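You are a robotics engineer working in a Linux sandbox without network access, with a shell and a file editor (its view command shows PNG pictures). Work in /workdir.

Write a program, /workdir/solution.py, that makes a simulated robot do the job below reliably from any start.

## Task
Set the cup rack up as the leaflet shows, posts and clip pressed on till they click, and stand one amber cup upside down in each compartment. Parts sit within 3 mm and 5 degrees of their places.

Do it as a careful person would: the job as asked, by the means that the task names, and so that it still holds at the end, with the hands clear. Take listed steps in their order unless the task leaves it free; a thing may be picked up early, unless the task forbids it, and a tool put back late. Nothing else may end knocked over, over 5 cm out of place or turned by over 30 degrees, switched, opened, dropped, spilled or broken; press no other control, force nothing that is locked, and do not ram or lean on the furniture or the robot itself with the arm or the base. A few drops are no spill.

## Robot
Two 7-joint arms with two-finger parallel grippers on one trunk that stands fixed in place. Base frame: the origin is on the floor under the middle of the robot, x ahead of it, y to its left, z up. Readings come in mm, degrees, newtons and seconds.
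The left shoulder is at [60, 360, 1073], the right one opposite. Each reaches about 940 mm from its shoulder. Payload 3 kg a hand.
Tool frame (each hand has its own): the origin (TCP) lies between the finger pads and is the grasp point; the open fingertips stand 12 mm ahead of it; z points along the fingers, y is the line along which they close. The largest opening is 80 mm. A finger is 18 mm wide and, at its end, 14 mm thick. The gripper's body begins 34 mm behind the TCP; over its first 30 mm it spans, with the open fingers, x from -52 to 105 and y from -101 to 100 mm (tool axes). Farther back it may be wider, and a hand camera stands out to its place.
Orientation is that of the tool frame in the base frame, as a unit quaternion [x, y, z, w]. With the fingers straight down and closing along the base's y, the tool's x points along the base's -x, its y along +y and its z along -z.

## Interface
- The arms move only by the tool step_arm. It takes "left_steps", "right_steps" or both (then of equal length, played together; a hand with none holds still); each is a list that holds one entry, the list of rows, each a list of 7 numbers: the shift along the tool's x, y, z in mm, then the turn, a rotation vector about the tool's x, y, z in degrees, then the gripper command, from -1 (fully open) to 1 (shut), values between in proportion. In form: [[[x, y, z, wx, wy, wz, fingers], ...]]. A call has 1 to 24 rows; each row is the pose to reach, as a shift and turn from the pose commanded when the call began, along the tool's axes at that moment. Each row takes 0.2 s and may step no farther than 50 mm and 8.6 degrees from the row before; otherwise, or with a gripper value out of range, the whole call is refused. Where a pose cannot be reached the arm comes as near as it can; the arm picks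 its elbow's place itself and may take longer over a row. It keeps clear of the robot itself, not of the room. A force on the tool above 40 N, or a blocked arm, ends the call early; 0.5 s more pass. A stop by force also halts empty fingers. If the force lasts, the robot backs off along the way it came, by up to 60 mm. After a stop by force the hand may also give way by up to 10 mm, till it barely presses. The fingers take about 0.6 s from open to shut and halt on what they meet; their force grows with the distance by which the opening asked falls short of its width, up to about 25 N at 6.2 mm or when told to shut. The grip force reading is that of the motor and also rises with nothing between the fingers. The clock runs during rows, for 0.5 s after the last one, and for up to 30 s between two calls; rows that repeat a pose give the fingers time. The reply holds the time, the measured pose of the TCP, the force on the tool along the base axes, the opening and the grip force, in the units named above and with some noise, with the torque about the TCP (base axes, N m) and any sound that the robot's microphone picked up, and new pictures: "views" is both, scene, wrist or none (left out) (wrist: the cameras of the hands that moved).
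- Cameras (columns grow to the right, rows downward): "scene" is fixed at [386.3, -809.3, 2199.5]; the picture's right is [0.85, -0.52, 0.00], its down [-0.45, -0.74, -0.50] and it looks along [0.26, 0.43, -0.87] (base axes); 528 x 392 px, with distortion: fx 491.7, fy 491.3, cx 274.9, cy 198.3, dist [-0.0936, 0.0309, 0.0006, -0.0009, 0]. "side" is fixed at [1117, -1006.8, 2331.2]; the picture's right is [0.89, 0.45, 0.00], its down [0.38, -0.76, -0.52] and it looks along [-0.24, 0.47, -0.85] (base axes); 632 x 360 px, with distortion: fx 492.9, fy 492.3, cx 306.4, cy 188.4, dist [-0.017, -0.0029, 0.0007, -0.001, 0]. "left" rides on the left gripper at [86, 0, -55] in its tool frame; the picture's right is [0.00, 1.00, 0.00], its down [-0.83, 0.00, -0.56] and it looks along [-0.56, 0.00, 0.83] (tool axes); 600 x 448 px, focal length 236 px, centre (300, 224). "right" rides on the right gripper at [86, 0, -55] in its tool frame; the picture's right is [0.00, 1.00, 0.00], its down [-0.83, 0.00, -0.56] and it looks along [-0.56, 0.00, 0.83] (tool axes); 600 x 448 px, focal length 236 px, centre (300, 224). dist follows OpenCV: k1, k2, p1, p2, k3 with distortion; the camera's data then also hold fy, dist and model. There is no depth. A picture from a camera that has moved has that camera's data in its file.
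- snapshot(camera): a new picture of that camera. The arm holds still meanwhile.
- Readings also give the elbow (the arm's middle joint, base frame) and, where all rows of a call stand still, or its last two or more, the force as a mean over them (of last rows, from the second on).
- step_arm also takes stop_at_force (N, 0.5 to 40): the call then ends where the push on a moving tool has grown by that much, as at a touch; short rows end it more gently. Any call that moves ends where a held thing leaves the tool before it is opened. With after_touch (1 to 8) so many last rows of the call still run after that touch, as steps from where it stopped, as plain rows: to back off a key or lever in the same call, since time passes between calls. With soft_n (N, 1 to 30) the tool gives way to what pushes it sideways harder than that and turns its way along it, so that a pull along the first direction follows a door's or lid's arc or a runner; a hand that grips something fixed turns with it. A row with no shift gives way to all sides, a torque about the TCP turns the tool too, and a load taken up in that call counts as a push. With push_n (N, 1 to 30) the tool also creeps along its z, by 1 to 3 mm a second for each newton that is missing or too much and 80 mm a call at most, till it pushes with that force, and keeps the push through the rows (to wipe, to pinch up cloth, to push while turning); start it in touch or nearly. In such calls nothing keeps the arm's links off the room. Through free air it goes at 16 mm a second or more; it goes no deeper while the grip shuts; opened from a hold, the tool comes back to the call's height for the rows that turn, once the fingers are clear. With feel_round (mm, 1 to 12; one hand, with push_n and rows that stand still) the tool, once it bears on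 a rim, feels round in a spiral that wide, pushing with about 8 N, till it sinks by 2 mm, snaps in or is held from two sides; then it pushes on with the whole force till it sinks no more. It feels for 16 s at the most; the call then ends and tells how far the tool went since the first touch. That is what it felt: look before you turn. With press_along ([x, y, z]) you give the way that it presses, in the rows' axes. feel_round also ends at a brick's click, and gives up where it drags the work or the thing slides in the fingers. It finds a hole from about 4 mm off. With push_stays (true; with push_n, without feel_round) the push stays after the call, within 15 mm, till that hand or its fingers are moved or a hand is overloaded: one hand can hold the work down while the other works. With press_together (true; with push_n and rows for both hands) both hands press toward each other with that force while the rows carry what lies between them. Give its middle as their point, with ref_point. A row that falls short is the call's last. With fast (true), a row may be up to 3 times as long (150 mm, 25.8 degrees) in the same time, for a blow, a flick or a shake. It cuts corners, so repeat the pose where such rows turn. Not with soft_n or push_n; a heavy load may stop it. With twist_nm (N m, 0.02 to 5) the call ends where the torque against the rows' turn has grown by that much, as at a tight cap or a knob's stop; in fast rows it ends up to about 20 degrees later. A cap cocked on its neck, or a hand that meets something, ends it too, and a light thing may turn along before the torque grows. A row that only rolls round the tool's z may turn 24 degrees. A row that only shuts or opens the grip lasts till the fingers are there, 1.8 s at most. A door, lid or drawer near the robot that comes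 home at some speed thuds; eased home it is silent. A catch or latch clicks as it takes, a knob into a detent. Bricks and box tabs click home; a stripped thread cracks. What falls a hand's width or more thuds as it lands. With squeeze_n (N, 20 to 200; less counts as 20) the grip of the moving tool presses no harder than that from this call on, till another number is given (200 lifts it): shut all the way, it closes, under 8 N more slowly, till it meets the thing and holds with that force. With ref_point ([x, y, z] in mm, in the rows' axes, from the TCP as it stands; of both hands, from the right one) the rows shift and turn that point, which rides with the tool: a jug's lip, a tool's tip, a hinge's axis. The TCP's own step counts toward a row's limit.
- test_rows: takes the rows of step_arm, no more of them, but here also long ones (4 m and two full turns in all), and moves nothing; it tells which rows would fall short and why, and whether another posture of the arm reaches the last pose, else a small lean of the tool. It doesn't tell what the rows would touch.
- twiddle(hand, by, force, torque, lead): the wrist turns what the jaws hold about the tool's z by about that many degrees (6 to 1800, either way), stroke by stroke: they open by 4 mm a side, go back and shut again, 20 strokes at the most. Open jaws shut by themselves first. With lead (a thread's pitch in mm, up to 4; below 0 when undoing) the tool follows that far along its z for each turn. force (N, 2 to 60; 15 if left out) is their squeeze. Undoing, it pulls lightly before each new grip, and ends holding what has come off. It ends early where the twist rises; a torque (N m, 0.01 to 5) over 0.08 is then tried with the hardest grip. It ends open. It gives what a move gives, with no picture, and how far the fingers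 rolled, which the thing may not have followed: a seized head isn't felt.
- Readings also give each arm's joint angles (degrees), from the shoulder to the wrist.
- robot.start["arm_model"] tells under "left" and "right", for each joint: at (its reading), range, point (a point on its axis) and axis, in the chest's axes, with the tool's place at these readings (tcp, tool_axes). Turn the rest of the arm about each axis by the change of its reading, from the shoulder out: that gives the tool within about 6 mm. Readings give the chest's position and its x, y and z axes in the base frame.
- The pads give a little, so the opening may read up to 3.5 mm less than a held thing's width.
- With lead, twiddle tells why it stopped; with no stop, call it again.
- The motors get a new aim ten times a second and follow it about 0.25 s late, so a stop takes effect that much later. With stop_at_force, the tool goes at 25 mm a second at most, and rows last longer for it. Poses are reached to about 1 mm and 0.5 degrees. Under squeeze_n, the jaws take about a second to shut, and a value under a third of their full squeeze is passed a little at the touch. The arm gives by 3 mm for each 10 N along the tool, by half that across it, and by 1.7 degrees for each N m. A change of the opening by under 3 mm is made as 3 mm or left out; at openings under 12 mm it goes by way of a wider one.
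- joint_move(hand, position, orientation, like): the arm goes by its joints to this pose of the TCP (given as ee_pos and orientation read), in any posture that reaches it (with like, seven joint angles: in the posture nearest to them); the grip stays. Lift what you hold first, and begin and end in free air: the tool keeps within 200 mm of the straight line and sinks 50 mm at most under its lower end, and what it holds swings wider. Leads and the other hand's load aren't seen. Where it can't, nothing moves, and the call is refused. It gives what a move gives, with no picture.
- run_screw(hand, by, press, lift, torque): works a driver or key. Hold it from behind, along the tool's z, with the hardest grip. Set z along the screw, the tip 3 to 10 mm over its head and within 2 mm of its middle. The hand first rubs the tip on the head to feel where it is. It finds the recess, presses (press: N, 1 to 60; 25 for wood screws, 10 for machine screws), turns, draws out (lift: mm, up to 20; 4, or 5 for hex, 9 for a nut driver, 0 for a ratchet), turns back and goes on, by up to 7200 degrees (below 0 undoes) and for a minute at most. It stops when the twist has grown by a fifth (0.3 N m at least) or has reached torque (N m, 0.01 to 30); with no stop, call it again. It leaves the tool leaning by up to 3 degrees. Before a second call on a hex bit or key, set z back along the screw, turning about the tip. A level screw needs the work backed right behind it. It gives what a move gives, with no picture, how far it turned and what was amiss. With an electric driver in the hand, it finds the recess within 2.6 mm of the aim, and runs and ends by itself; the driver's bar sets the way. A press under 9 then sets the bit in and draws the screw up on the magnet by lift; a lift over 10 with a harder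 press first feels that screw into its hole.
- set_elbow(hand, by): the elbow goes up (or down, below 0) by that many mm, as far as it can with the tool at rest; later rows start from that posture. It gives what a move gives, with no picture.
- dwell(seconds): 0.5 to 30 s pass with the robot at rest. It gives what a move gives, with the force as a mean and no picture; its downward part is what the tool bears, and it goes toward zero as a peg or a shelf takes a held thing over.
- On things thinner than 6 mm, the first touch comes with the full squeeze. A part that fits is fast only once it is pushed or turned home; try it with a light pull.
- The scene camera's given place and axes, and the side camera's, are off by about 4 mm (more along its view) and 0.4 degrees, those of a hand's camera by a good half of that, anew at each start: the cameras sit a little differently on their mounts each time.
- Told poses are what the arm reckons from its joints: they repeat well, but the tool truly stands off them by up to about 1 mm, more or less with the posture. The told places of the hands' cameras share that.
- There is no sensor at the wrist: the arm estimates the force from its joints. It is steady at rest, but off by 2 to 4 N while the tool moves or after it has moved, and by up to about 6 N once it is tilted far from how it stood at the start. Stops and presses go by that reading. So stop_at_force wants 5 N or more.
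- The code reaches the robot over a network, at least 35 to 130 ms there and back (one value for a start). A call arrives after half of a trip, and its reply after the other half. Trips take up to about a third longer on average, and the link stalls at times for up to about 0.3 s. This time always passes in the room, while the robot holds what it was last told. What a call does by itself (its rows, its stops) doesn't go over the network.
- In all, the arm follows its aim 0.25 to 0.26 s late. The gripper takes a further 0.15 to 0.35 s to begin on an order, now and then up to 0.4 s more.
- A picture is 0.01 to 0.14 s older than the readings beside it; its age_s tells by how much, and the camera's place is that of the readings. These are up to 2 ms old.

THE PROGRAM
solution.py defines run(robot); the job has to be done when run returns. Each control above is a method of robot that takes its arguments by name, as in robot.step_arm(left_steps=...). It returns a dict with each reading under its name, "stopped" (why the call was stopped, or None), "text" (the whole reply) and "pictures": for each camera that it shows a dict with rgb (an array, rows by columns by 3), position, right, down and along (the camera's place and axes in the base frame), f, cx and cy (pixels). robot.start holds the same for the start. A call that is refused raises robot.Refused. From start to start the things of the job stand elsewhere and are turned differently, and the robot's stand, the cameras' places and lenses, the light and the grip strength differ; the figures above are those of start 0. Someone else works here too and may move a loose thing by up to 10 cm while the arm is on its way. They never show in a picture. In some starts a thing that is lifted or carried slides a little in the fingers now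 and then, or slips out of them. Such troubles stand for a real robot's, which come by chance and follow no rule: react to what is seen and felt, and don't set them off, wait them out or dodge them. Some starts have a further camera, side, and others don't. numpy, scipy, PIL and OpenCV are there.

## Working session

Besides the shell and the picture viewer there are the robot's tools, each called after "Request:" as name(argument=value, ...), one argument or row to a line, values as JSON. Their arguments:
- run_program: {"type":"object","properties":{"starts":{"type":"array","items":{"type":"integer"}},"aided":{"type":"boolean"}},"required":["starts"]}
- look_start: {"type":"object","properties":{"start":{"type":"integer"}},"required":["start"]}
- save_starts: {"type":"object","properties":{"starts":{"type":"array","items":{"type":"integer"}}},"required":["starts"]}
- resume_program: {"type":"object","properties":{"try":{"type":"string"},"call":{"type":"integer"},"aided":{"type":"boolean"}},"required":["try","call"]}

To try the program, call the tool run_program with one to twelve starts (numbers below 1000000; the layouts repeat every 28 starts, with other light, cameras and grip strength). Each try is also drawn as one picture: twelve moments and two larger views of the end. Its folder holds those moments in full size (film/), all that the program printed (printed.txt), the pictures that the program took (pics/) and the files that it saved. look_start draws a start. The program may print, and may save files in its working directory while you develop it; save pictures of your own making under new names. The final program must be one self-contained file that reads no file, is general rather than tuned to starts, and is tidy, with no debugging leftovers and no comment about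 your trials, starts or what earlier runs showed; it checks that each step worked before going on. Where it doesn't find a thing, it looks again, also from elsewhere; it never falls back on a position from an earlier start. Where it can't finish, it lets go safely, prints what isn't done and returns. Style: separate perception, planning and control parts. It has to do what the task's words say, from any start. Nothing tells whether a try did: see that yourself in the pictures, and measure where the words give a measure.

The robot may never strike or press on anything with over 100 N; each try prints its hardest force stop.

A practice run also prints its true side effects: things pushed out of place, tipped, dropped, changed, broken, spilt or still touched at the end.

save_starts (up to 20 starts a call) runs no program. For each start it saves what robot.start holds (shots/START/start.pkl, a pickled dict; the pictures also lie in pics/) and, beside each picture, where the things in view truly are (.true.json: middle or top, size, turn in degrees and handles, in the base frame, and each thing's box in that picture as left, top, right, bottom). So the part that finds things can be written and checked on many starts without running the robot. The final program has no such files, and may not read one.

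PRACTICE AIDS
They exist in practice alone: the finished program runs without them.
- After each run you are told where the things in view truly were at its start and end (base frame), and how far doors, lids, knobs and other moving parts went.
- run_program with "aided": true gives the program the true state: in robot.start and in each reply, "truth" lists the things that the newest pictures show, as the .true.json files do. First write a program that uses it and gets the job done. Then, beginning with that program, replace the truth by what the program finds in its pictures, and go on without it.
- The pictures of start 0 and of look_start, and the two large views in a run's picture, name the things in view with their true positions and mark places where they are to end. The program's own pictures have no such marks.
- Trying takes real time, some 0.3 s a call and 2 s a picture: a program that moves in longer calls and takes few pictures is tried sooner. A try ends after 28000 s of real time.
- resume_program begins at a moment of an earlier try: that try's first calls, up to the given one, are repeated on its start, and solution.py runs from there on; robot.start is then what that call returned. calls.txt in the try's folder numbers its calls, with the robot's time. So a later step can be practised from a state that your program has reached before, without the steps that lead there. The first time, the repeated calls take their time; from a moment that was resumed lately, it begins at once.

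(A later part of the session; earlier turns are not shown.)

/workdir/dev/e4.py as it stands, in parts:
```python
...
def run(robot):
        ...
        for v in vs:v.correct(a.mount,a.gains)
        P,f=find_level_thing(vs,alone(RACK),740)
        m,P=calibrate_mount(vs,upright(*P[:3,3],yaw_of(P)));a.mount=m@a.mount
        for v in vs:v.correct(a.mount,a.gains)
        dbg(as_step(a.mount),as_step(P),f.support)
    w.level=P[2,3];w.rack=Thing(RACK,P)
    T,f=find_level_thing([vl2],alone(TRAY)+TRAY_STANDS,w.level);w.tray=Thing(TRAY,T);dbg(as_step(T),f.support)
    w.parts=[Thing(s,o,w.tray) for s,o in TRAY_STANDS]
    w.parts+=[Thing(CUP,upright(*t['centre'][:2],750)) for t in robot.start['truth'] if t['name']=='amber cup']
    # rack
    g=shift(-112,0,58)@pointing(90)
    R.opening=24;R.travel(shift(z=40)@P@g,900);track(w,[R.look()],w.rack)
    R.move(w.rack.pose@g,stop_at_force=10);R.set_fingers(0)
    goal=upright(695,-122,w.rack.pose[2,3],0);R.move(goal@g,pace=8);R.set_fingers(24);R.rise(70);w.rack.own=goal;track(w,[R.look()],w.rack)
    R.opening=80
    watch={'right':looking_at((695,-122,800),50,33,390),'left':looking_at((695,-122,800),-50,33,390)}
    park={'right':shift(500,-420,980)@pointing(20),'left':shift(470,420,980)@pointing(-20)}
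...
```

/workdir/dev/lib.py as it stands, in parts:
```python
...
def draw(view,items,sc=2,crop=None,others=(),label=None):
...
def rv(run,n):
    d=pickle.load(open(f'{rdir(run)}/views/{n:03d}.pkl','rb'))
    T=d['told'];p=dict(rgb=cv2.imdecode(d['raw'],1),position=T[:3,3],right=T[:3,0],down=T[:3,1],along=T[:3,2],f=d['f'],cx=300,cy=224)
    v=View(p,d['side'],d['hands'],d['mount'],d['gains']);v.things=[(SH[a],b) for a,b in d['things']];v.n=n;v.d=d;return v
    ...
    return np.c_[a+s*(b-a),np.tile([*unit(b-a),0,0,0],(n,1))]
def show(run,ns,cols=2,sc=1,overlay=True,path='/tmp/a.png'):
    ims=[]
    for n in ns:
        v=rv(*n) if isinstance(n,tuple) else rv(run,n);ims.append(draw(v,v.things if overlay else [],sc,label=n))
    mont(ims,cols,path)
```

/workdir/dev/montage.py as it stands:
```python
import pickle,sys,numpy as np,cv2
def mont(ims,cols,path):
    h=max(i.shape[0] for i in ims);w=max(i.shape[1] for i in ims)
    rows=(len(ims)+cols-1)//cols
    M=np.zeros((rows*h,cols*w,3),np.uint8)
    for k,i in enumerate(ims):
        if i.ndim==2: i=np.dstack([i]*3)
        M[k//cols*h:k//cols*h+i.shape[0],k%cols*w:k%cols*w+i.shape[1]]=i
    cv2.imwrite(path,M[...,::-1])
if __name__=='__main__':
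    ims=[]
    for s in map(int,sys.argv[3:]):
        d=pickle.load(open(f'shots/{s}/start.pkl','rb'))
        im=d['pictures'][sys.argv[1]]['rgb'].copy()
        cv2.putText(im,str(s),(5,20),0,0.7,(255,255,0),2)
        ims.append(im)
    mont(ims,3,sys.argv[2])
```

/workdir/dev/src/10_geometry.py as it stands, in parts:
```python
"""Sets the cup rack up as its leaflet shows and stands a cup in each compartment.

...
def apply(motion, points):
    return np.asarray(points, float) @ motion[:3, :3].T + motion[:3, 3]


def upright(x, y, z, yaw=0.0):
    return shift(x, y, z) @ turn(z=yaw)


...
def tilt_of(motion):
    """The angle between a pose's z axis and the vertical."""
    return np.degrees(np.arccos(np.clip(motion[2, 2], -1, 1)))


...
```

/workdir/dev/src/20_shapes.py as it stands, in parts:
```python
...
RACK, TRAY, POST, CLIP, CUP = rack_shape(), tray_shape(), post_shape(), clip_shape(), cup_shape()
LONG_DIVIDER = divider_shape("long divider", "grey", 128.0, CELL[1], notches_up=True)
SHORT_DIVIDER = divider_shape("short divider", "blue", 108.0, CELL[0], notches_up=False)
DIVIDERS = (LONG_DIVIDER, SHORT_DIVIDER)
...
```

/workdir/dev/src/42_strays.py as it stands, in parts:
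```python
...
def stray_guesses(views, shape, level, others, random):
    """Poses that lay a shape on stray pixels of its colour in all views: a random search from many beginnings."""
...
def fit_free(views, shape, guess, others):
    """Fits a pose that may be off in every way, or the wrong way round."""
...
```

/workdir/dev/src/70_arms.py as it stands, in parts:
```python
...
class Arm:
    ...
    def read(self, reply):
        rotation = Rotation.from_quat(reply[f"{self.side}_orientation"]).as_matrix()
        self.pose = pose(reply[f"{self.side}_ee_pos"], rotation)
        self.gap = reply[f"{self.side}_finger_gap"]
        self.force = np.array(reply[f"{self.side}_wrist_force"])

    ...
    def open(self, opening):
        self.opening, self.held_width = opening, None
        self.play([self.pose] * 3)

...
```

```bash
cd /workdir/dev; cat > t4.py <<'EOF'
from lib import *
import re,lib
NM={'cup rack':RACK,'long divider':LONG_DIVIDER,'short divider':SHORT_DIVIDER,'amber cup':CUP,'stacking post':POST}
cases=[(1,173,SHORT_DIVIDER),(1,205,SHORT_DIVIDER),(1,304,POST),(1,440,CUP),(2,179,SHORT_DIVIDER),(2,509,CUP),(2,587,POST),(3,173,SHORT_DIVIDER),(3,226,SHORT_DIVIDER),(3,304,POST),(3,402,CUP),(2,418,CUP)]
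ims=[]
for s,n,sh in cases:
    ns=[int(m) for m in re.findall(r'#(\d+) look . attempt/overviews',open(f'../runs/009_start{s}/log.txt').read())]
    vs=[rv((9,s),k) for k in ns[ns.index(n):][:2]];T={}
    for v in vs:
        for t in v.d['truth']: T[(t['name'],tuple(np.round(np.array(t['centre'])/10)))]=t
    T=list(T.values())
    oth=[(NM[t['name']],upright(*t['centre'][:2],t['foot_top_z'][0],t['yaw']+90)) for t in T if t['tilt']<5 and t['name'] in NM]+[x for x in vs[0].things if x[0] in(TRAY,CLIP,POST) or x[0] is CUP and x[1][1,3]<-300]
    t=time.time();G=stray_guesses(vs,sh,740.5,oth,np.random.default_rng(0));t1=time.time()-t
    R=[fit_free(vs,sh,g,oth) for g in G];t2=time.time()-t-t1
    tr=[t for t in T if NM.get(t['name']) is sh and t['tilt']>=5]
    def err(P):
        c=apply(P,(0,0,sh.height/2));b=min(tr,key=lambda t:np.linalg.norm(t['centre']-c));return f"{np.linalg.norm(b['centre']-c):.0f}/{tilt_of(P)-b['tilt']:.0f}"
    print(s,n,sh.name,f'{t1:.1f} {t2:.1f}',' | '.join(f'{err(g)}>{err(P)} {f.support:.2f} {f.edges}' for g,(P,f) in zip(G,R)))
    P,f=max(R,key=lambda r:r[1].support*np.sqrt(r[1].edges))
    ims.append(draw(vs[0],[(sh,P)],2.2 if sh is not POST else 4,(apply(P,(0,0,sh.height/2)),300,260),oth,(s,n)))
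mont(ims,4,'/tmp/a.png')
EOF
python3 t4.py
```

```text
1 173 short divider 0.2 3.3 9/-31>34/-33 0.15 660 | 19/131>12/122 0.15 683 | 35/136>28/-25 0.10 567 | 25/-29>25/-24 0.13 566 | 40/127>16/-24 0.25 694
1 205 short divider 0.2 3.2 26/-76>37/45 0.20 569 | 18/-82>25/-70 0.39 607 | 18/-84>22/54 0.17 663 | 17/-66>9/41 0.31 734 | 38/-75>63/-75 0.20 586
1 304 post 0.2 1.2 200/-65>198/-90 0.41 161 | 200/-69>197/82 0.36 111 | 7/-22>2/4 0.53 163 | 13/-38>11/24 0.42 162
1 440 cup 0.3 1.5 31/4>19/-1 0.26 269 | 22/-32>24/-32 0.25 289 | 23/-30>18/-24 0.20 266 | 43/41>46/20 0.17 207 | 48/27>38/21 0.19 212
2 179 short divider 0.2 3.1 31/50>37/-89 0.25 614 | 24/-87>38/-89 0.21 689 | 19/-92>30/-88 0.20 670 | 36/-86>34/-89 0.25 601 | 5/-57>3/-1 0.50 767
2 509 cup 0.3 1.5 27/-86>25/-86 0.18 307 | 17/-48>22/-48 0.12 258 | 30/-69>31/-71 0.15 288 | 2/-3>3/-0 0.37 290 | 11/5>5/32 0.20 264
2 587 post 0.2 1.1 19/-45>8/47 0.34 159 | 39/-41>34/43 0.40 161 | 279/-83>283/90 0.60 158 | 60/-42>58/42 0.41 163 | 298/-62>298/57 0.31 135
3 173 short divider 0.2 3.1 28/-39>28/130 0.22 683 | 16/-34>16/-35 0.14 650 | 48/113>62/-12 0.13 526 | 53/-21>54/131 0.22 637 | 60/-23>23/-31 0.10 647
3 226 short divider 0.2 3.0 46/-61>46/32 0.07 635 | 22/-53>26/-53 0.23 498 | 33/-60>24/-60 0.19 522 | 22/-61>46/-60 0.24 483 | 37/-77>47/46 0.26 643
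3 304 post 0.2 1.4 10/-33>12/35 0.24 160 | 211/-62>208/69 0.41 115 | 205/-58>209/-67 0.39 136 | 142/-26>144/29 0.27 144 | 135/31>141/31 0.34 161
3 402 cup 0.3 1.6 8/-17>18/-16 0.14 265 | 17/-20>19/-20 0.20 267 | 16/3>21/3 0.14 255 | 28/48>30/44 0.18 206 | 35/71>31/70 0.09 234
2 418 cup 0.3 1.4 11/3>7/3 0.20 281 | 13/-5>14/-5 0.27 275 | 23/32>29/35 0.20 253 | 43/84>38/60 0.11 247
```

View /tmp/a.png

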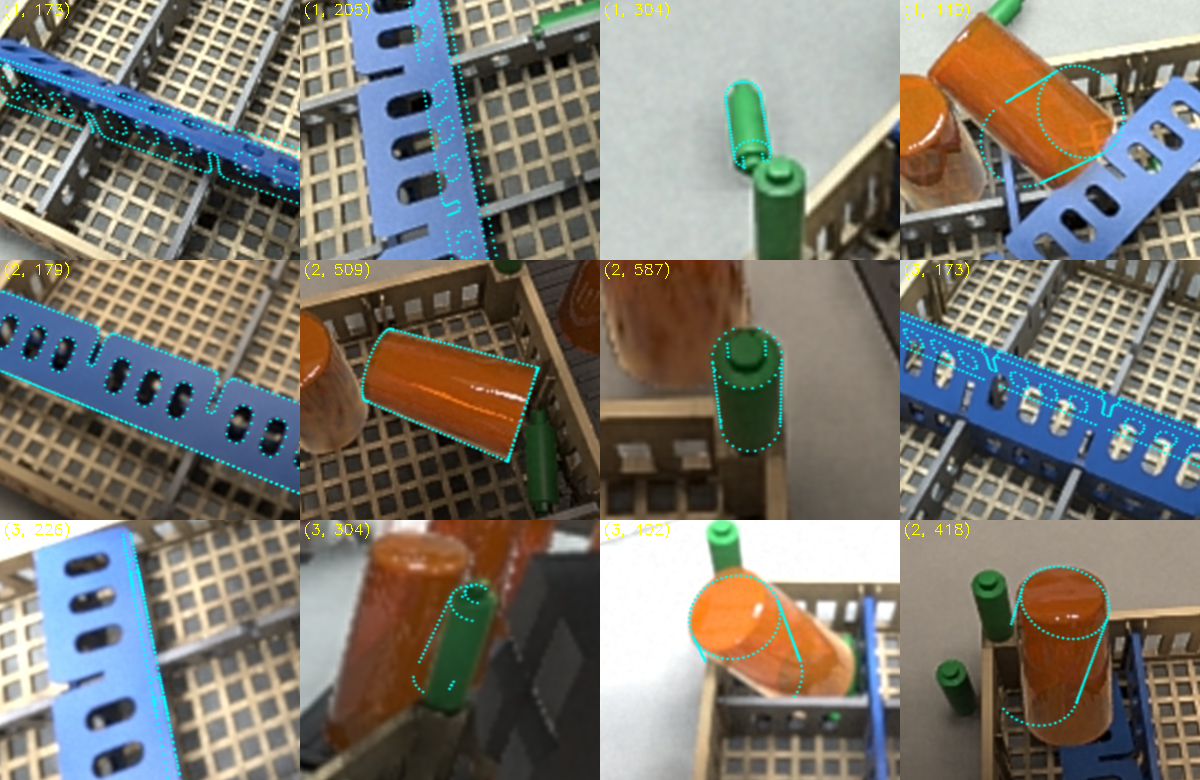

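```bash
cd /workdir; ls; ls dev dev/src; wc -l dev/src/* dev/*.py; cat dev/build.sh; nproc; free -g
```

```text
dev
pics
runs
shots
solution.py
start0
dev:
a.png
b.png
base.py
build.sh
devlog.py
e1.py
e2.py
e3.py
e4.py
e5.py
geo.py
lib.py
m1.png
montage.py
src
t1.py
t2.py
t3.py
t4.py
v.py

dev/src:
10_geometry.py
20_shapes.py
25_world.py
30_vision.py
40_finding.py
42_strays.py
45_tracking.py
60_planning.py
70_arms.py
80_skills.py
  169 dev/src/10_geometry.py
  153 dev/src/20_shapes.py
   83 dev/src/25_world.py
  238 dev/src/30_vision.py
  110 dev/src/40_finding.py
   94 dev/src/42_strays.py
   55 dev/src/45_tracking.py
  258 dev/src/60_planning.py
  103 dev/src/70_arms.py
  186 dev/src/80_skills.py
   37 dev/base.py
   50 dev/devlog.py
   20 dev/e1.py
   21 dev/e2.py
   20 dev/e3.py
   79 dev/e4.py
   32 dev/e5.py
   45 dev/geo.py
   93 dev/lib.py
   17 dev/montage.py
   23 dev/t1.py
   17 dev/t2.py
   10 dev/t3.py
   21 dev/t4.py
   17 dev/v.py
 1951 total
#!/bin/bash
cd /workdir/dev; cat src/*.py "$@" > ../solution.py; python3 -m py_compile ../solution.py && rm -rf ../__pycache__
2
               total        used        free      shared  buff/cache   available
Mem:               3           0           3           0           0           3
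Swap:              0           0           0
```

```bash
cd /workdir/dev; cat src/00* src/10_geometry.py src/20_shapes.py 2>/dev/null
```

```text
"""Sets the cup rack up as its leaflet shows and stands a cup in each compartment.

Lengths are in mm and angles in degrees. A pose is a 4 x 4 matrix.
"""
from dataclasses import dataclass, field
from functools import cached_property, lru_cache
from itertools import product

import cv2
import numpy as np
from scipy.ndimage import maximum_filter, maximum_filter1d
from scipy.spatial import cKDTree
from scipy.spatial.distance import cdist
from scipy.spatial.transform import Rotation

# ======================================================================================
# Geometry
# ======================================================================================

UP = np.array([0.0, 0.0, 1.0])


def pose(position=(0, 0, 0), rotation=None):
    result = np.eye(4)
    result[:3, 3] = position
    if rotation is not None:
        result[:3, :3] = rotation
    return result


def shift(x=0.0, y=0.0, z=0.0):
    return pose((x, y, z))


def turn(x=0.0, y=0.0, z=0.0):
    """The turn by a rotation vector."""
    return pose(rotation=cv2.Rodrigues(np.radians([x, y, z]))[0])


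def nudge(step):
    """The pose of six numbers: a shift and a rotation vector."""
    return shift(*step[:3]) @ turn(*step[3:6])


def as_step(motion):
    """The inverse of nudge."""
    return np.r_[motion[:3, 3], Rotation.from_matrix(motion[:3, :3]).as_rotvec(degrees=True)]


def inverse(motion):
    back = motion[:3, :3].T
    return pose(-back @ motion[:3, 3], back)


def apply(motion, points):
    return np.asarray(points, float) @ motion[:3, :3].T + motion[:3, 3]


def upright(x, y, z, yaw=0.0):
    return shift(x, y, z) @ turn(z=yaw)


def yaw_of(motion):
    return np.degrees(np.arctan2(motion[1, 0], motion[0, 0]))


def tilt_of(motion):
    """The angle between a pose's z axis and the vertical."""
    return np.degrees(np.arccos(np.clip(motion[2, 2], -1, 1)))


def unit(vectors):
    return vectors / np.maximum(np.linalg.norm(vectors, axis=-1, keepdims=True), 1e-9)


def apart(first, second):
    """The distance and the angle between two poses."""
    step = as_step(inverse(first) @ second)
    return np.linalg.norm(step[:3]), np.linalg.norm(step[3:])


def between(first, second, share):
    return first @ nudge(share * as_step(inverse(first) @ second))


# A solid is convex: an array of planes (normal, offset) whose values are negative inside it.

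def box(xs, ys, zs):
    planes = []
    for axis, span in zip(np.eye(3), (xs, ys, zs)):
        planes += [[*-axis, min(span)], [*axis, -max(span)]]
    return np.array(planes)


def frustum(r0, z0, r1, z1):
    slope = (r1 - r0) / (z1 - z0)
    sides = [[np.cos(a), np.sin(a), -slope, slope * z0 - r0] for a in np.radians(np.arange(0, 360, 22.5))]
    return np.array(sides + [[0, 0, -1, z0], [0, 0, 1, -z1]])


def hidden_by(solids, eye, points, margin=0.0):
    """Which points the solids, grown by a margin, hide from the eye."""
    rays = points - eye
    ends = 1 - 0.5 / np.linalg.norm(rays, axis=1)
    hidden = np.zeros(len(points), bool)
    for planes in solids:
        height = planes[:, :3] @ eye + planes[:, 3] - margin
        rate = rays @ planes[:, :3].T
        rate[np.abs(rate) < 1e-9] = 1e-9
        crossing = -height / rate
        enter = np.where(rate < 0, crossing, 0).max(axis=1)
        leave = np.where(rate > 0, crossing, 1).min(axis=1)
        hidden |= np.maximum(enter, 0) < np.minimum(leave, ends)
    return hidden


def clearance(solids, points):
    """A lower bound of the distance from the points to the solids; negative where one is inside."""
    return min((points @ planes[:, :3].T + planes[:, 3]).max(axis=1).min() for planes in solids)


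# An outline is an array of edge samples: a point, the direction of the edge there, and the
# direction toward its brighter side (zero where that depends on what lies behind).

def line(start, end, spacing=4.0, bright=(0, 0, 0)):
    start, end = np.array(start, float), np.array(end, float)
    count = max(1, round(np.linalg.norm(end - start) / spacing))
    shares = (np.arange(count)[:, None] + 0.5) / count
    return np.c_[start + shares * (end - start), np.tile([*unit(end - start), *bright], (count, 1))]


def polyline(corners, spacing=4.0, bright=(0, 0, 0)):
    return np.vstack([line(a, b, spacing, bright) for a, b in zip(corners, corners[1:])])


def circle(radius, z, count, bright_outside=0):
    angles = np.linspace(0, 2 * np.pi, count, endpoint=False)
    outward = np.c_[np.cos(angles), np.sin(angles), np.zeros(count)]
    return np.c_[radius * outward + z * UP, np.cross(UP, outward), bright_outside * outward]


def moved(outline, x=0.0, y=0.0, z=0.0):
    return outline + np.r_[x, y, z, np.zeros(6)]


def mirrored(outline, *axes):
    """The outline with its mirror images across the given axes."""
    for axis in axes:
        flip = np.ones(9)
        flip[axis::3] = -1
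        outline = np.vstack([outline, outline * flip])
    return outline


def flanks(r0, z0, r1, z1, eye, spacing=2.5):
    """The two lines along which the eye sees a frustum end."""
    slope = (r1 - r0) / (z1 - z0)
    cosine = (r0 + slope * (eye[2] - z0)) / max(np.hypot(eye[0], eye[1]), 1e-6)
    if abs(cosine) >= 1:
        return np.zeros((0, 9))
    angles = np.arctan2(eye[1], eye[0]) + np.array([-1, 1]) * np.arccos(cosine)
    return np.vstack([line((r0 * c, r0 * s, z0), (r1 * c, r1 * s, z1), spacing)
                      for c, s in zip(np.cos(angles), np.sin(angles))])


def lattice(xs, ys, zs):
    return np.array(list(product(xs, ys, zs)), float)


# ======================================================================================
# Shapes of the kit and of the hands
#
# A thing's origin is the middle of its foot and z is up. The x axes of the rack and the
# tray point away from their fronts; dividers and the clip are long along y.
# ======================================================================================

RACK_HALF = (115.0, 135.0)
RACK_WALL, RACK_FLOOR, RACK_HEIGHT = 6.0, 6.0, 62.0
CELL = (218 / 3, 258 / 3)
SOCKET = (105.0, 125.0)
TRAY_HALF, TRAY_HEIGHT = (134.7, 140.0), 8.0
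FORK_ROWS, FRONT_ROW, RINGS, RIB = (-38.0, 10.0, 58.0, 106.0), -100.0, (-38.0, 12.0, 62.0, 112.0), -102.0
DIVIDER_HEIGHT = 44.0
POST_PEG, POST_SHOULDER, POST_HEIGHT = 11.0, 55.0, 60.0
CLIP_LEGS, CLIP_HEIGHT = 18.0, 30.0
CUP_HEIGHT, MAT_HEIGHT = 92.0, 10.0


@dataclass(eq=False)
class Shape:
    """`body` holds points that show the colour; `rounds` are frustums, `windows` edges on the x faces."""
    name: str
    colour: str
    solids: list
    edges: np.ndarray
    body: np.ndarray = None
    rounds: tuple = ()
    windows: np.ndarray = field(default_factory=lambda: np.zeros((0, 9)))
    width: float = 0.0
    height: float = 0.0

    def outline(self, eye):
        """The edges that an eye, given in the shape's frame, sees."""
        windows = self.windows[np.abs(unit(eye - self.windows[:, :3])[:, 0]) > 0.25]
        edges = np.vstack([self.edges, windows] + [flanks(*section, eye) for section in self.rounds])
        return edges[~hidden_by(self.solids, eye, edges[:, :3], -0.25 - 0.012 * self.width)]

    @cached_property
    def skin(self):
        """Points spread over the surface."""
        rings = [circle(r, z, 16) for r0, z0, r1, z1 in self.rounds
                 for r, z in np.linspace((r0, z0), (r1, z1), 2 + int((z1 - z0) / 10))]
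        return np.vstack([self.edges] + rings)[:, :3]


def rack_shape():
    (a, b), top = RACK_HALF, RACK_HEIGHT
    ia, ib = a - RACK_WALL, b - RACK_WALL
    quarter = [
        polyline([(a, 0, top), (a, b, top), (0, b, top)], 3),
        polyline([(ia, 0, top), (ia, b - 20, top), (a - 20, b - 20, top), (a - 20, ib, top), (0, ib, top)], 3,
                 bright=(1, 1, 0)),
        moved(circle(5.6, top, 12, bright_outside=1), *SOCKET),
        line((a, b, 3), (a, b, top), 6),
    ]
    mesh_x, mesh_y = CELL[0] / 5, CELL[1] / 6
    for i, j, side in product(range(1, 8, 2), range(0, 9, 2), (-1, 1)):
        x, y = i * mesh_x, (j + 0.5) * mesh_y
        quarter.append([[x + side * (mesh_x / 2 - 2), y, RACK_FLOOR, 0, 1, 0, side, 0, 0],
                        [x, y + side * (mesh_y / 2 - 2), RACK_FLOOR, 1, 0, 0, 0, side, 0]])
    solids = [box((s * ia, s * a), (-b, b), (0, top)) for s in (-1, 1)]
    solids += [box((-a, a), (s * ib, s * b), (0, top)) for s in (-1, 1)]
    solids += [box((s * (a - 20), s * a), (t * (b - 20), t * b), (0, top)) for s in (-1, 1) for t in (-1, 1)]
    rim = mirrored(moved(polyline([(a - 3, 20, top), (a - 3, b - 3, top), (0, b - 3, top)], 14), z=-12), 0, 1)
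    return Shape("rack", "tan", solids, mirrored(np.vstack(quarter), 0, 1), rim[:, :3], height=top)


def tray_shape():
    """A plate with forks for the dividers, rings for the posts and a rib for the clip."""
    (a, b), top = TRAY_HALF, TRAY_HEIGHT
    edges = [mirrored(np.vstack([line((a, 0, top), (a, b - 14, top)), line((0, b, top), (a - 14, b, top))]), 0, 1)]
    edges += [moved(circle(8, top + POST_PEG, 8), FRONT_ROW, y) for y in RINGS]
    edges += [moved(line((0, -23, 18), (0, 23, 18), 6), FRONT_ROW + x, RIB, top) for x in (-3, 3)]
    edges += [moved(mirrored(line((5, 88, 14), (5, 104, 14), 5), 0, 1), x, 0, top) for x in FORK_ROWS]
    rim = mirrored(polyline([(a - 6, 0, top), (a - 6, b - 6, top), (0, b - 6, top)], 14), 0, 1)
    return Shape("tray", "orange", [box((-a, a), (-b, b), (0, top))], np.vstack(edges), rim[:, :3], height=top)


def divider_shape(name, colour, half, cell, notches_up):
    top, notch = DIVIDER_HEIGHT, cell / 2
    profile = [(0, top), (notch - 4.8, top), (notch - 2.3, top - 4), (notch - 2.3, top / 2),
               (notch + 2.3, top / 2), (notch + 2.3, top - 4), (notch + 4.8, top), (half - 3, top),
               (half, top - 3), (half, 3), (half - 3, 0), (0, 0)]
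    corners = [(2, y, z if notches_up else top - z) for y, z in profile]
    edges = [polyline(corners, 3)] + [line((0, y, z), (2, y, z)) for _, y, z in corners[1:-1]]
    angles = np.radians([0, 45, 90, 135, 180])
    arch = np.c_[np.zeros(5), 5.5 * np.cos(angles), 5.5 + 5.5 * np.sin(angles)]
    window = polyline([*arch, *-arch, arch[0]], 5)
    windows = [moved(window, 2, y, top / 2) for y in (19, cell - 19, cell, cell + 19)]
    windows.append(moved(window[window[:, 1] > 0], 2, 0, top / 2))
    body = lattice([0], np.linspace(4 - half, half - 4, 20), (5, top - 5))
    return Shape(name, colour, [box((-2, 2), (-half, half), (0, top))], mirrored(np.vstack(edges), 0, 1), body,
                 windows=mirrored(np.vstack(windows), 0, 1), width=4.0, height=top)


def post_shape():
    rounds = ((4.7, 1.5, 4.7, POST_PEG), (8.8, POST_PEG, 8.8, POST_SHOULDER), (4.7, POST_SHOULDER, 4.7, POST_HEIGHT))
    edges = np.vstack([circle(8.8, POST_PEG, 24), circle(8.8, POST_SHOULDER, 24), circle(4.7, POST_HEIGHT, 14)])
    return Shape("post", "green", [frustum(*section) for section in rounds], edges,
                 lattice((-4, 4), (-4, 4), np.linspace(15, 50, 6)), rounds, width=18.0, height=POST_HEIGHT)


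def clip_shape():
    side, slot, half, top = 6.5, 3.4, 19.7, CLIP_HEIGHT
    edges = np.vstack([polyline([(side, 0, 0), (side, half, 0), (side, half, top), (side, 0, top)], 2),
                       polyline([(0, half, CLIP_LEGS), (slot, half, CLIP_LEGS), (slot, half, 3)], 2),
                       line((0, half, top), (side, half, top), 1.5)])
    solids = [box((-side, side), (-half, half), (CLIP_LEGS, top))]
    solids += [box((s * slot, s * side), (-half, half), (0, top)) for s in (-1, 1)]
    return Shape("clip", "red", solids, mirrored(edges, 0, 1),
                 lattice((-4.5, 4.5), np.linspace(-16, 16, 5), (6, 16, 26)), width=2 * side, height=top)


def cup_shape():
    rounds = ((28, 1, 22.9, CUP_HEIGHT - 1),)
    edges = np.vstack([circle(28, 1, 48), circle(22.9, CUP_HEIGHT - 1, 56)])
    body = np.vstack([circle(17, z, 8) for z in (15, 40, 65, 88)])[:, :3]
    return Shape("cup", "amber", [frustum(*rounds[0])], edges, body, rounds, width=47.0, height=CUP_HEIGHT)


RACK, TRAY, POST, CLIP, CUP = rack_shape(), tray_shape(), post_shape(), clip_shape(), cup_shape()
LONG_DIVIDER = divider_shape("long divider", "grey", 128.0, CELL[1], notches_up=True)
SHORT_DIVIDER = divider_shape("short divider", "blue", 108.0, CELL[0], notches_up=False)
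DIVIDERS = (LONG_DIVIDER, SHORT_DIVIDER)


@lru_cache(maxsize=64)
def hand_solids(gap, with_camera=True):
    """The hand in its tool frame."""
    half = gap / 2
    solids = [box((-12, 12), (-101, 101), (-46, -34)), box((-19, 19), (-101, 101), (-112, -44)),
              box((-53, -28), (-24, 24), (-82, -41)), frustum(48, -270, 48, -105)]
    for s in (-1, 1):
        solids += [box((-9, 9), (s * half, s * (half + 14)), (-6, 12)),
                   box((-10, 10), (s * (half + 8), s * (half + 21)), (-16, -6)),
                   box((-11, 11), (s * (half + 11), s * (half + 27)), (-34, -15))]
    if with_camera:
        solids += [box((70, 112), (-15, 15), (-84, -46)), box((20, 80), (-10, 10), (-100, -66))]
    return solids


def pads_shape(gap):
    """The edges of the finger pads that a hand's own camera sees."""
    y = gap / 2
    edges = [line((5.6, y + 1, 11.4), (5.6, y + 8.5, 11.4), 0.8, (0, 0, 1)),
             line((8.75, y + 9.5, -5), (8.75, y + 9.5, 8), 1.2, (0, 1, 0)),
             line((-8.75, y + 0.1, -5.5), (-8.75, y + 0.1, 0), 1.0, (0, -1, 0)),
             line((-8.75, y + 1, -6.1), (-8.75, y + 7.5, -6.25), 0.8, (-1, 0, 0)),
             line((-7.5, y + 8.7, -6), (7.5, y + 8.7, -6), 1.5, (0, 1, 0))]
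    return Shape("pads", "dark", [], mirrored(np.vstack(edges), 1))
```

```bash
cd /workdir/dev; cat src/25_world.py src/30_vision.py
```

```text
# ======================================================================================
# What is known of the table
# ======================================================================================

TABLE_HEIGHT = 740.0
WORK_AREA = ((560.0, 1040.0), (-700.0, 500.0))


@dataclass(eq=False)
class Seat:
    """A place in the rack, given in the rack's frame."""
    name: str
    shape: Shape
    place: np.ndarray


def leaflet_seats():
    """The places in the order of the leaflet's steps."""
    depths, sides = {1: "far", 0: "middle", -1: "near"}, {1: "left", 0: "middle", -1: "right"}
    seats = [Seat(f"{depths[i]} long divider", LONG_DIVIDER, upright(i * CELL[0] / 2, 0, RACK_FLOOR))
             for i in (1, -1)]
    seats += [Seat(f"{sides[j]} short divider", SHORT_DIVIDER, upright(0, j * CELL[1] / 2, RACK_FLOOR, 90))
              for j in (1, -1)]
    seats += [Seat(f"{depths[i]} {sides[j]} post", POST, upright(i * SOCKET[0], j * SOCKET[1], RACK_HEIGHT - POST_PEG))
              for i, j in ((1, -1), (1, 1), (-1, 1), (-1, -1))]
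    seats.append(Seat("clip", CLIP, upright(RACK_WALL / 2 - RACK_HALF[0], 0, RACK_HEIGHT - CLIP_LEGS)))
    seats += [Seat(f"{depths[i]} {sides[j]} cup", CUP, upright(i * (CELL[0] + 0.4), j * (CELL[1] + 0.4), RACK_FLOOR))
              for i in (1, 0, -1) for j in (1, 0, -1)]
    return seats


def nearest_like(shape, goal, place):
    """Of the poses in which a shape looks as it does at the goal, the one nearest to a place."""
    spin = yaw_of(inverse(goal) @ place)
    return goal @ turn(z=spin if shape.rounds else 180 * round(spin / 180))


TRAY_STANDS = ([(LONG_DIVIDER, shift(x, 0, TRAY_HEIGHT)) for x in FORK_ROWS[:2]]
               + [(SHORT_DIVIDER, shift(x, 0, TRAY_HEIGHT)) for x in FORK_ROWS[2:]]
               + [(POST, shift(FRONT_ROW, y, TRAY_HEIGHT)) for y in RINGS]
               + [(CLIP, shift(FRONT_ROW, RIB, TRAY_HEIGHT))])


@dataclass(eq=False)
class Thing:
    """A thing whose pose `own` is given on its carrier (rack, tray or hand), or else in the base frame."""
    shape: Shape
    own: np.ndarray
    carrier: object = None
    seat: Seat = None

    @property
    def pose(self):
        return self.own if self.carrier is None else self.carrier.pose @ self.own

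    def put(self, place, carrier=None, seat=None):
        self.own = place if carrier is None else inverse(carrier.pose) @ place
        self.carrier, self.seat = carrier, seat


@dataclass
class World:
    level: float = TABLE_HEIGHT
    rack: Thing = None
    tray: Thing = None
    parts: list = field(default_factory=list)

    def things(self):
        return [thing for thing in (self.rack, self.tray, *self.parts) if thing]

    def load(self, carrier):
        return [part for part in self.parts if part.carrier is carrier]

    def members(self, carrier, without=()):
        return alone(carrier.shape) + [(part.shape, part.own) for part in self.load(carrier) if part not in without]

    def others(self, *without):
        return [(thing.shape, thing.pose) for thing in self.things() if thing not in without]

    def filled(self, seat):
        return any(part.seat is seat for part in self.parts)


# ======================================================================================
# Perception: pictures, colours and the fitting of shapes to edges
# ======================================================================================

def ramp(values, low, high):
    return np.clip((values - low) / (high - low), 0, 1)


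def sample(image, pixels):
    """The image at pixel positions of any array shape; zero outside it."""
    flat = np.clip(pixels.reshape(-1, 2), -9, 9999).astype(np.float32)
    padded = np.zeros((-(-max(len(flat), 1) // 512) * 512, 2), np.float32)
    padded[:len(flat)] = flat
    values = cv2.remap(image, padded.reshape(-1, 512, 2), None, cv2.INTER_LINEAR)
    return values.reshape(-1, *image.shape[2:])[:len(flat)].reshape(*pixels.shape[:-1], *image.shape[2:])


class View:
    """A picture of a hand camera, with the hands as they stood when it was taken."""

    def __init__(self, picture, side, hands, mount=np.eye(4), gains=np.ones(3)):
        axes = Rotation.from_matrix(np.array([picture[k] for k in ("right", "down", "along")], float).T)
        self.told = pose(picture["position"], axes.as_matrix())
        self.focal = picture["f"]
        self.centre = np.array([picture["cx"], picture["cy"]]) - 0.5
        self.side, self.hands = side, hands
        self.tool, self.gap = hands[side]
        self.raw = np.asarray(picture["rgb"])[..., :3]
        self.correct(mount, gains)

    def correct(self, mount, gains):
        """Applies the camera's mounting error (a pose in the tool frame) and its white balance."""
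        self.camera = self.tool @ mount @ inverse(self.tool) @ self.told
        self.rgb = cv2.GaussianBlur(np.minimum(self.raw * np.float32(gains / np.min(gains)), 255), (0, 0), 0.6)
        self._masks = {}

    def displace(self, motion):
        self.camera = motion @ self.camera

    @property
    def eye(self):
        return self.camera[:3, 3]

    def project(self, points):
        local = apply(inverse(self.camera), points)
        return local[..., :2] / np.maximum(local[..., 2:], 1e-3) * self.focal + self.centre

    def onto_level(self, pixels, z):
        """Where the rays through the pixels meet a level plane."""
        rays = np.c_[(pixels - self.centre) / self.focal, np.ones(len(pixels))] @ self.camera[:3, :3].T
        return self.eye + rays * (z - self.eye[2]) / np.minimum(rays[:, 2:], -1e-3)

    def framed(self, pixels, border=4):
        return np.all((pixels > border) & (pixels < np.array(self.raw.shape[1::-1]) - 1 - border), axis=-1)

    def sees(self, points, others=(), halo=0.5):
        """Which points lie in the picture and behind neither a hand nor another (shape, pose)."""
        seen = self.framed(self.project(points))
        screens = [(hand_solids(gap, side != self.side), tool, 1.5 if side == self.side else 4.0)
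                   for side, (tool, gap) in self.hands.items()]
        for solids, place, margin in screens + [(shape.solids, place, halo) for shape, place in others]:
            back = inverse(place)
            seen[seen] = ~hidden_by(solids, apply(back, self.eye), apply(back, points[seen]), margin)
        return seen

    def mask(self, colour):
        """How well each pixel has a colour, from 0 to 1."""
        if colour not in self._masks:
            self._masks[colour] = colour_mask(self.rgb, colour).astype(np.float32)
        return self._masks[colour]


# For each colour: the hues at which it fades in and out, and its least saturation.
COLOURS = {"tan": ((24, 32, 58, 75), 0.14), "orange": ((6, 12, 32, 38), 0.45), "amber": ((4, 10, 34, 40), 0.5),
           "red": ((-25, -15, 7, 12), 0.35), "green": ((65, 85, 160, 175), 0.22), "blue": ((195, 205, 255, 285), 0.22)}


def colour_mask(rgb, colour):
    hue, saturation, value = cv2.split(cv2.cvtColor(rgb, cv2.COLOR_RGB2HSV))
    glare = ramp(value, 235, 250)
    if colour == "glare":
        return glare
    if colour == "dark":
        return 1 - ramp(value, 70, 110)
    if colour == "grey":
        return 1 - ramp(saturation, 0.5, 0.7)
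    hues, least = COLOURS[colour]
    hue = np.where(hue > 320, hue - 360, hue)
    yellowed, paled = 10 * glare, 0.4 * least * glare
    fit = ramp(hue, *hues[:2]) * (1 - ramp(hue - yellowed, *hues[2:])) * ramp(saturation + paled, least, least + 0.12)
    if colour == "tan":
        fit *= 1 - ramp(saturation + 0.3 * glare, 0.62, 0.78)
    return fit * ramp(value, 12, 30)


def colour_share(views, shape, place, others=()):
    """The share of a shape's visible body that has its colour, and the share that is visible."""
    points = apply(place, shape.body)
    values = [sample(view.mask(shape.colour), view.project(points[view.sees(points, others)])) for view in views]
    seen = max(len(v) for v in values) / len(points)
    return (float(np.concatenate(values).mean()) if seen else 0.0), seen


PROFILE_STEP = 0.5


@dataclass
class Sighting:
    """A shape in a view. `place` gives its pose for the unknowns of a fit."""
    view: View
    shape: Shape
    place: callable
    others: tuple = ()
    screened: bool = True

    def profiles(self, unknowns, reach):
        """Edge strength across each visible edge, within `reach` pixels, and how the edge moves with the unknowns."""
        view, place = self.view, self.place(unknowns)
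        outline = self.shape.outline(apply(inverse(place), view.eye))
        if self.screened:
            outline = outline[view.sees(apply(place, outline[:, :3]), self.others)]
        points = outline[:, :3]
        pixels = view.project(apply(place, points))
        along = unit(view.project(apply(place, points + 0.1 * outline[:, 3:6])) - pixels)
        across = along[:, ::-1] * [-1, 1]
        brighter = ((view.project(apply(place, points + 0.1 * outline[:, 6:])) - pixels) * across).sum(axis=1)
        slopes = np.zeros((len(points), len(unknowns)))
        for k, step in enumerate(0.01 * np.eye(len(unknowns))):
            slopes[:, k] = ((view.project(apply(self.place(unknowns + step), points)) - pixels) * across).sum(1) / 0.01

        offsets = np.arange(-reach - 2, reach + 2.01, PROFILE_STEP)
        spots = pixels[:, None] + offsets[:, None] * across[:, None]
        before, middle, after = (sample(view.rgb, spots + t * along[:, None]) for t in (-1, 0, 1))
        colours = (before + middle + after) / 3
        steps = colours[:, 5:-3] - colours[:, 3:-5]
        rise = np.linalg.norm(steps, axis=2) * (steps.sum(axis=2) * brighter[:, None] >= -1e-6)
        drift = np.linalg.norm(after - before, axis=2)[:, 4:-4] / 2
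        floor = 5 + 0.06 * colours[:, 4:-4].mean(axis=2)
        strength = rise ** 2 / (rise ** 2 + floor ** 2 + 4 * drift ** 2)
        tinted = np.maximum(sample(view.mask(self.shape.colour), spots), 0.6 * sample(view.mask("glare"), spots))
        strength *= 0.25 + 0.75 * np.maximum(tinted[:, :-8], tinted[:, 8:])
        strength *= view.framed(spots[:, 4:-4], 2)
        return rise, strength * (rise >= maximum_filter1d(rise, 7, axis=1)), slopes


@dataclass
class Fit:
    unknowns: np.ndarray
    support: float
    edges: int
    doubt: np.ndarray


def search_edges(peaks, slopes, spans, reach):
    """The change of the unknowns, within their spans, that lays the most edges on those seen."""
    thin = max(1, len(peaks) // 300)
    peaks, slopes = peaks[::thin], slopes[::thin]
    pace = np.maximum(np.sqrt(np.mean(slopes ** 2, axis=0)), 1e-6)
    counts = np.minimum(np.ceil(spans * pace / 0.7), 15000 ** (1 / np.count_nonzero(spans)) // 2).astype(int)
    grid = np.stack(np.meshgrid(*[np.linspace(-s, s, 2 * n + 1) for s, n in zip(spans, counts)]), -1)
    grid = grid.reshape(-1, len(spans))
    blur = max(0.7, 0.8 * np.max(spans * pace / np.maximum(counts, 1))) / PROFILE_STEP
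    wide = np.pad(peaks, ((0, 0), (12, 12)))
    wide = np.max([np.roll(wide, k, axis=1) * np.exp(-0.5 * (k / blur) ** 2) for k in range(-10, 11)], axis=0)
    columns = np.clip(np.rint((grid @ slopes.T + reach) / PROFILE_STEP) + 12, 0, wide.shape[1] - 1).astype(int)
    scores = wide[np.arange(len(peaks)), columns].mean(axis=1)
    scores -= 0.01 * ((grid / np.maximum(spans, 1e-6)) ** 2).sum(axis=1)
    return grid[np.argmax(scores)]


def fit_edges(sightings, spread, spans=None):
    """Fits the unknowns, expected within `spread` of zero, so that the shapes' edges meet those seen.

    With `spans`, the unknowns are first searched that far to either side.
    """
    spread = np.asarray(spread, float)
    unknowns = np.zeros(len(spread))

    def measure(reach):
        return [np.vstack(part) for part in zip(*(s.profiles(unknowns, reach) for s in sightings))]

    slopes = measure(1)[2]
    if len(slopes) < 10:
        return Fit(unknowns, 0.0, 0, spread)
    if spans is not None:
        spans = np.asarray(spans, float)
        reach = int(np.clip(np.percentile(np.abs(slopes) @ spans, 90), 4, 45))
        unknowns = search_edges(*measure(reach)[1:], spans, reach)

    reach, support, normal = 4, 0.0, np.diag(spread ** -2.0)
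    for tolerances in ((1.5, 1.2, 0.9), (0.8, 0.6, 0.5, 0.5)):
        rise, peaks, slopes = measure(reach)
        if len(slopes) < 10:
            return Fit(unknowns, 0.0, 0, spread)
        bend = np.minimum(rise[:, :-2] - 2 * rise[:, 1:-1] + rise[:, 2:], -1e-6)
        fraction = np.clip(0.5 * (rise[:, :-2] - rise[:, 2:]) / bend, -0.5, 0.5)
        found = (np.arange(1, rise.shape[1] - 1) + fraction) * PROFILE_STEP - reach
        change, rows = np.zeros(len(spread)), np.arange(len(slopes))
        for tolerance in tolerances:
            weights = peaks[:, 1:-1] * np.exp(-0.5 * ((found - (slopes @ change)[:, None]) / tolerance) ** 2)
            best = weights.argmax(axis=1)
            weighted = slopes.T * weights[rows, best]
            normal = weighted @ slopes + np.diag(spread ** -2.0)
            change = np.linalg.solve(normal, weighted @ found[rows, best] - unknowns / spread ** 2)
            support = float(weights[rows, best].mean())
        unknowns = unknowns + change
    return Fit(unknowns, support, len(slopes), np.sqrt(np.diag(np.linalg.inv(normal))))


def alone(shape):
    return [(shape, np.eye(4))]


def placed_at(place, members):
    return [(shape, place @ own) for shape, own in members]


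def fit_pose(views, members, guess, spread, spans=None, others=(), pivot=None):
    """Refines the pose of a rigid group of (shape, pose in the group).

    The unknowns are a shift and a turn in the frame `pivot`, by default the group's own.
    """
    pivot = guess if pivot is None else pivot
    rest = inverse(pivot) @ guess
    sightings = []
    for k, (shape, own) in enumerate(members):
        screens = [*others, *placed_at(guess, members[:k] + members[k + 1:])]
        sightings += [Sighting(view, shape, lambda step, tail=rest @ own: pivot @ nudge(step) @ tail, screens)
                      for view in views]
    fit = fit_edges(sightings, spread, spans)
    return pivot @ nudge(fit.unknowns) @ rest, fit


def pads_sighting(view):
    """The view's own finger pads, for a fit whose first six unknowns move the camera in the tool frame."""
    return Sighting(view, pads_shape(view.gap), lambda x: view.tool @ inverse(nudge(x)), screened=False)
```

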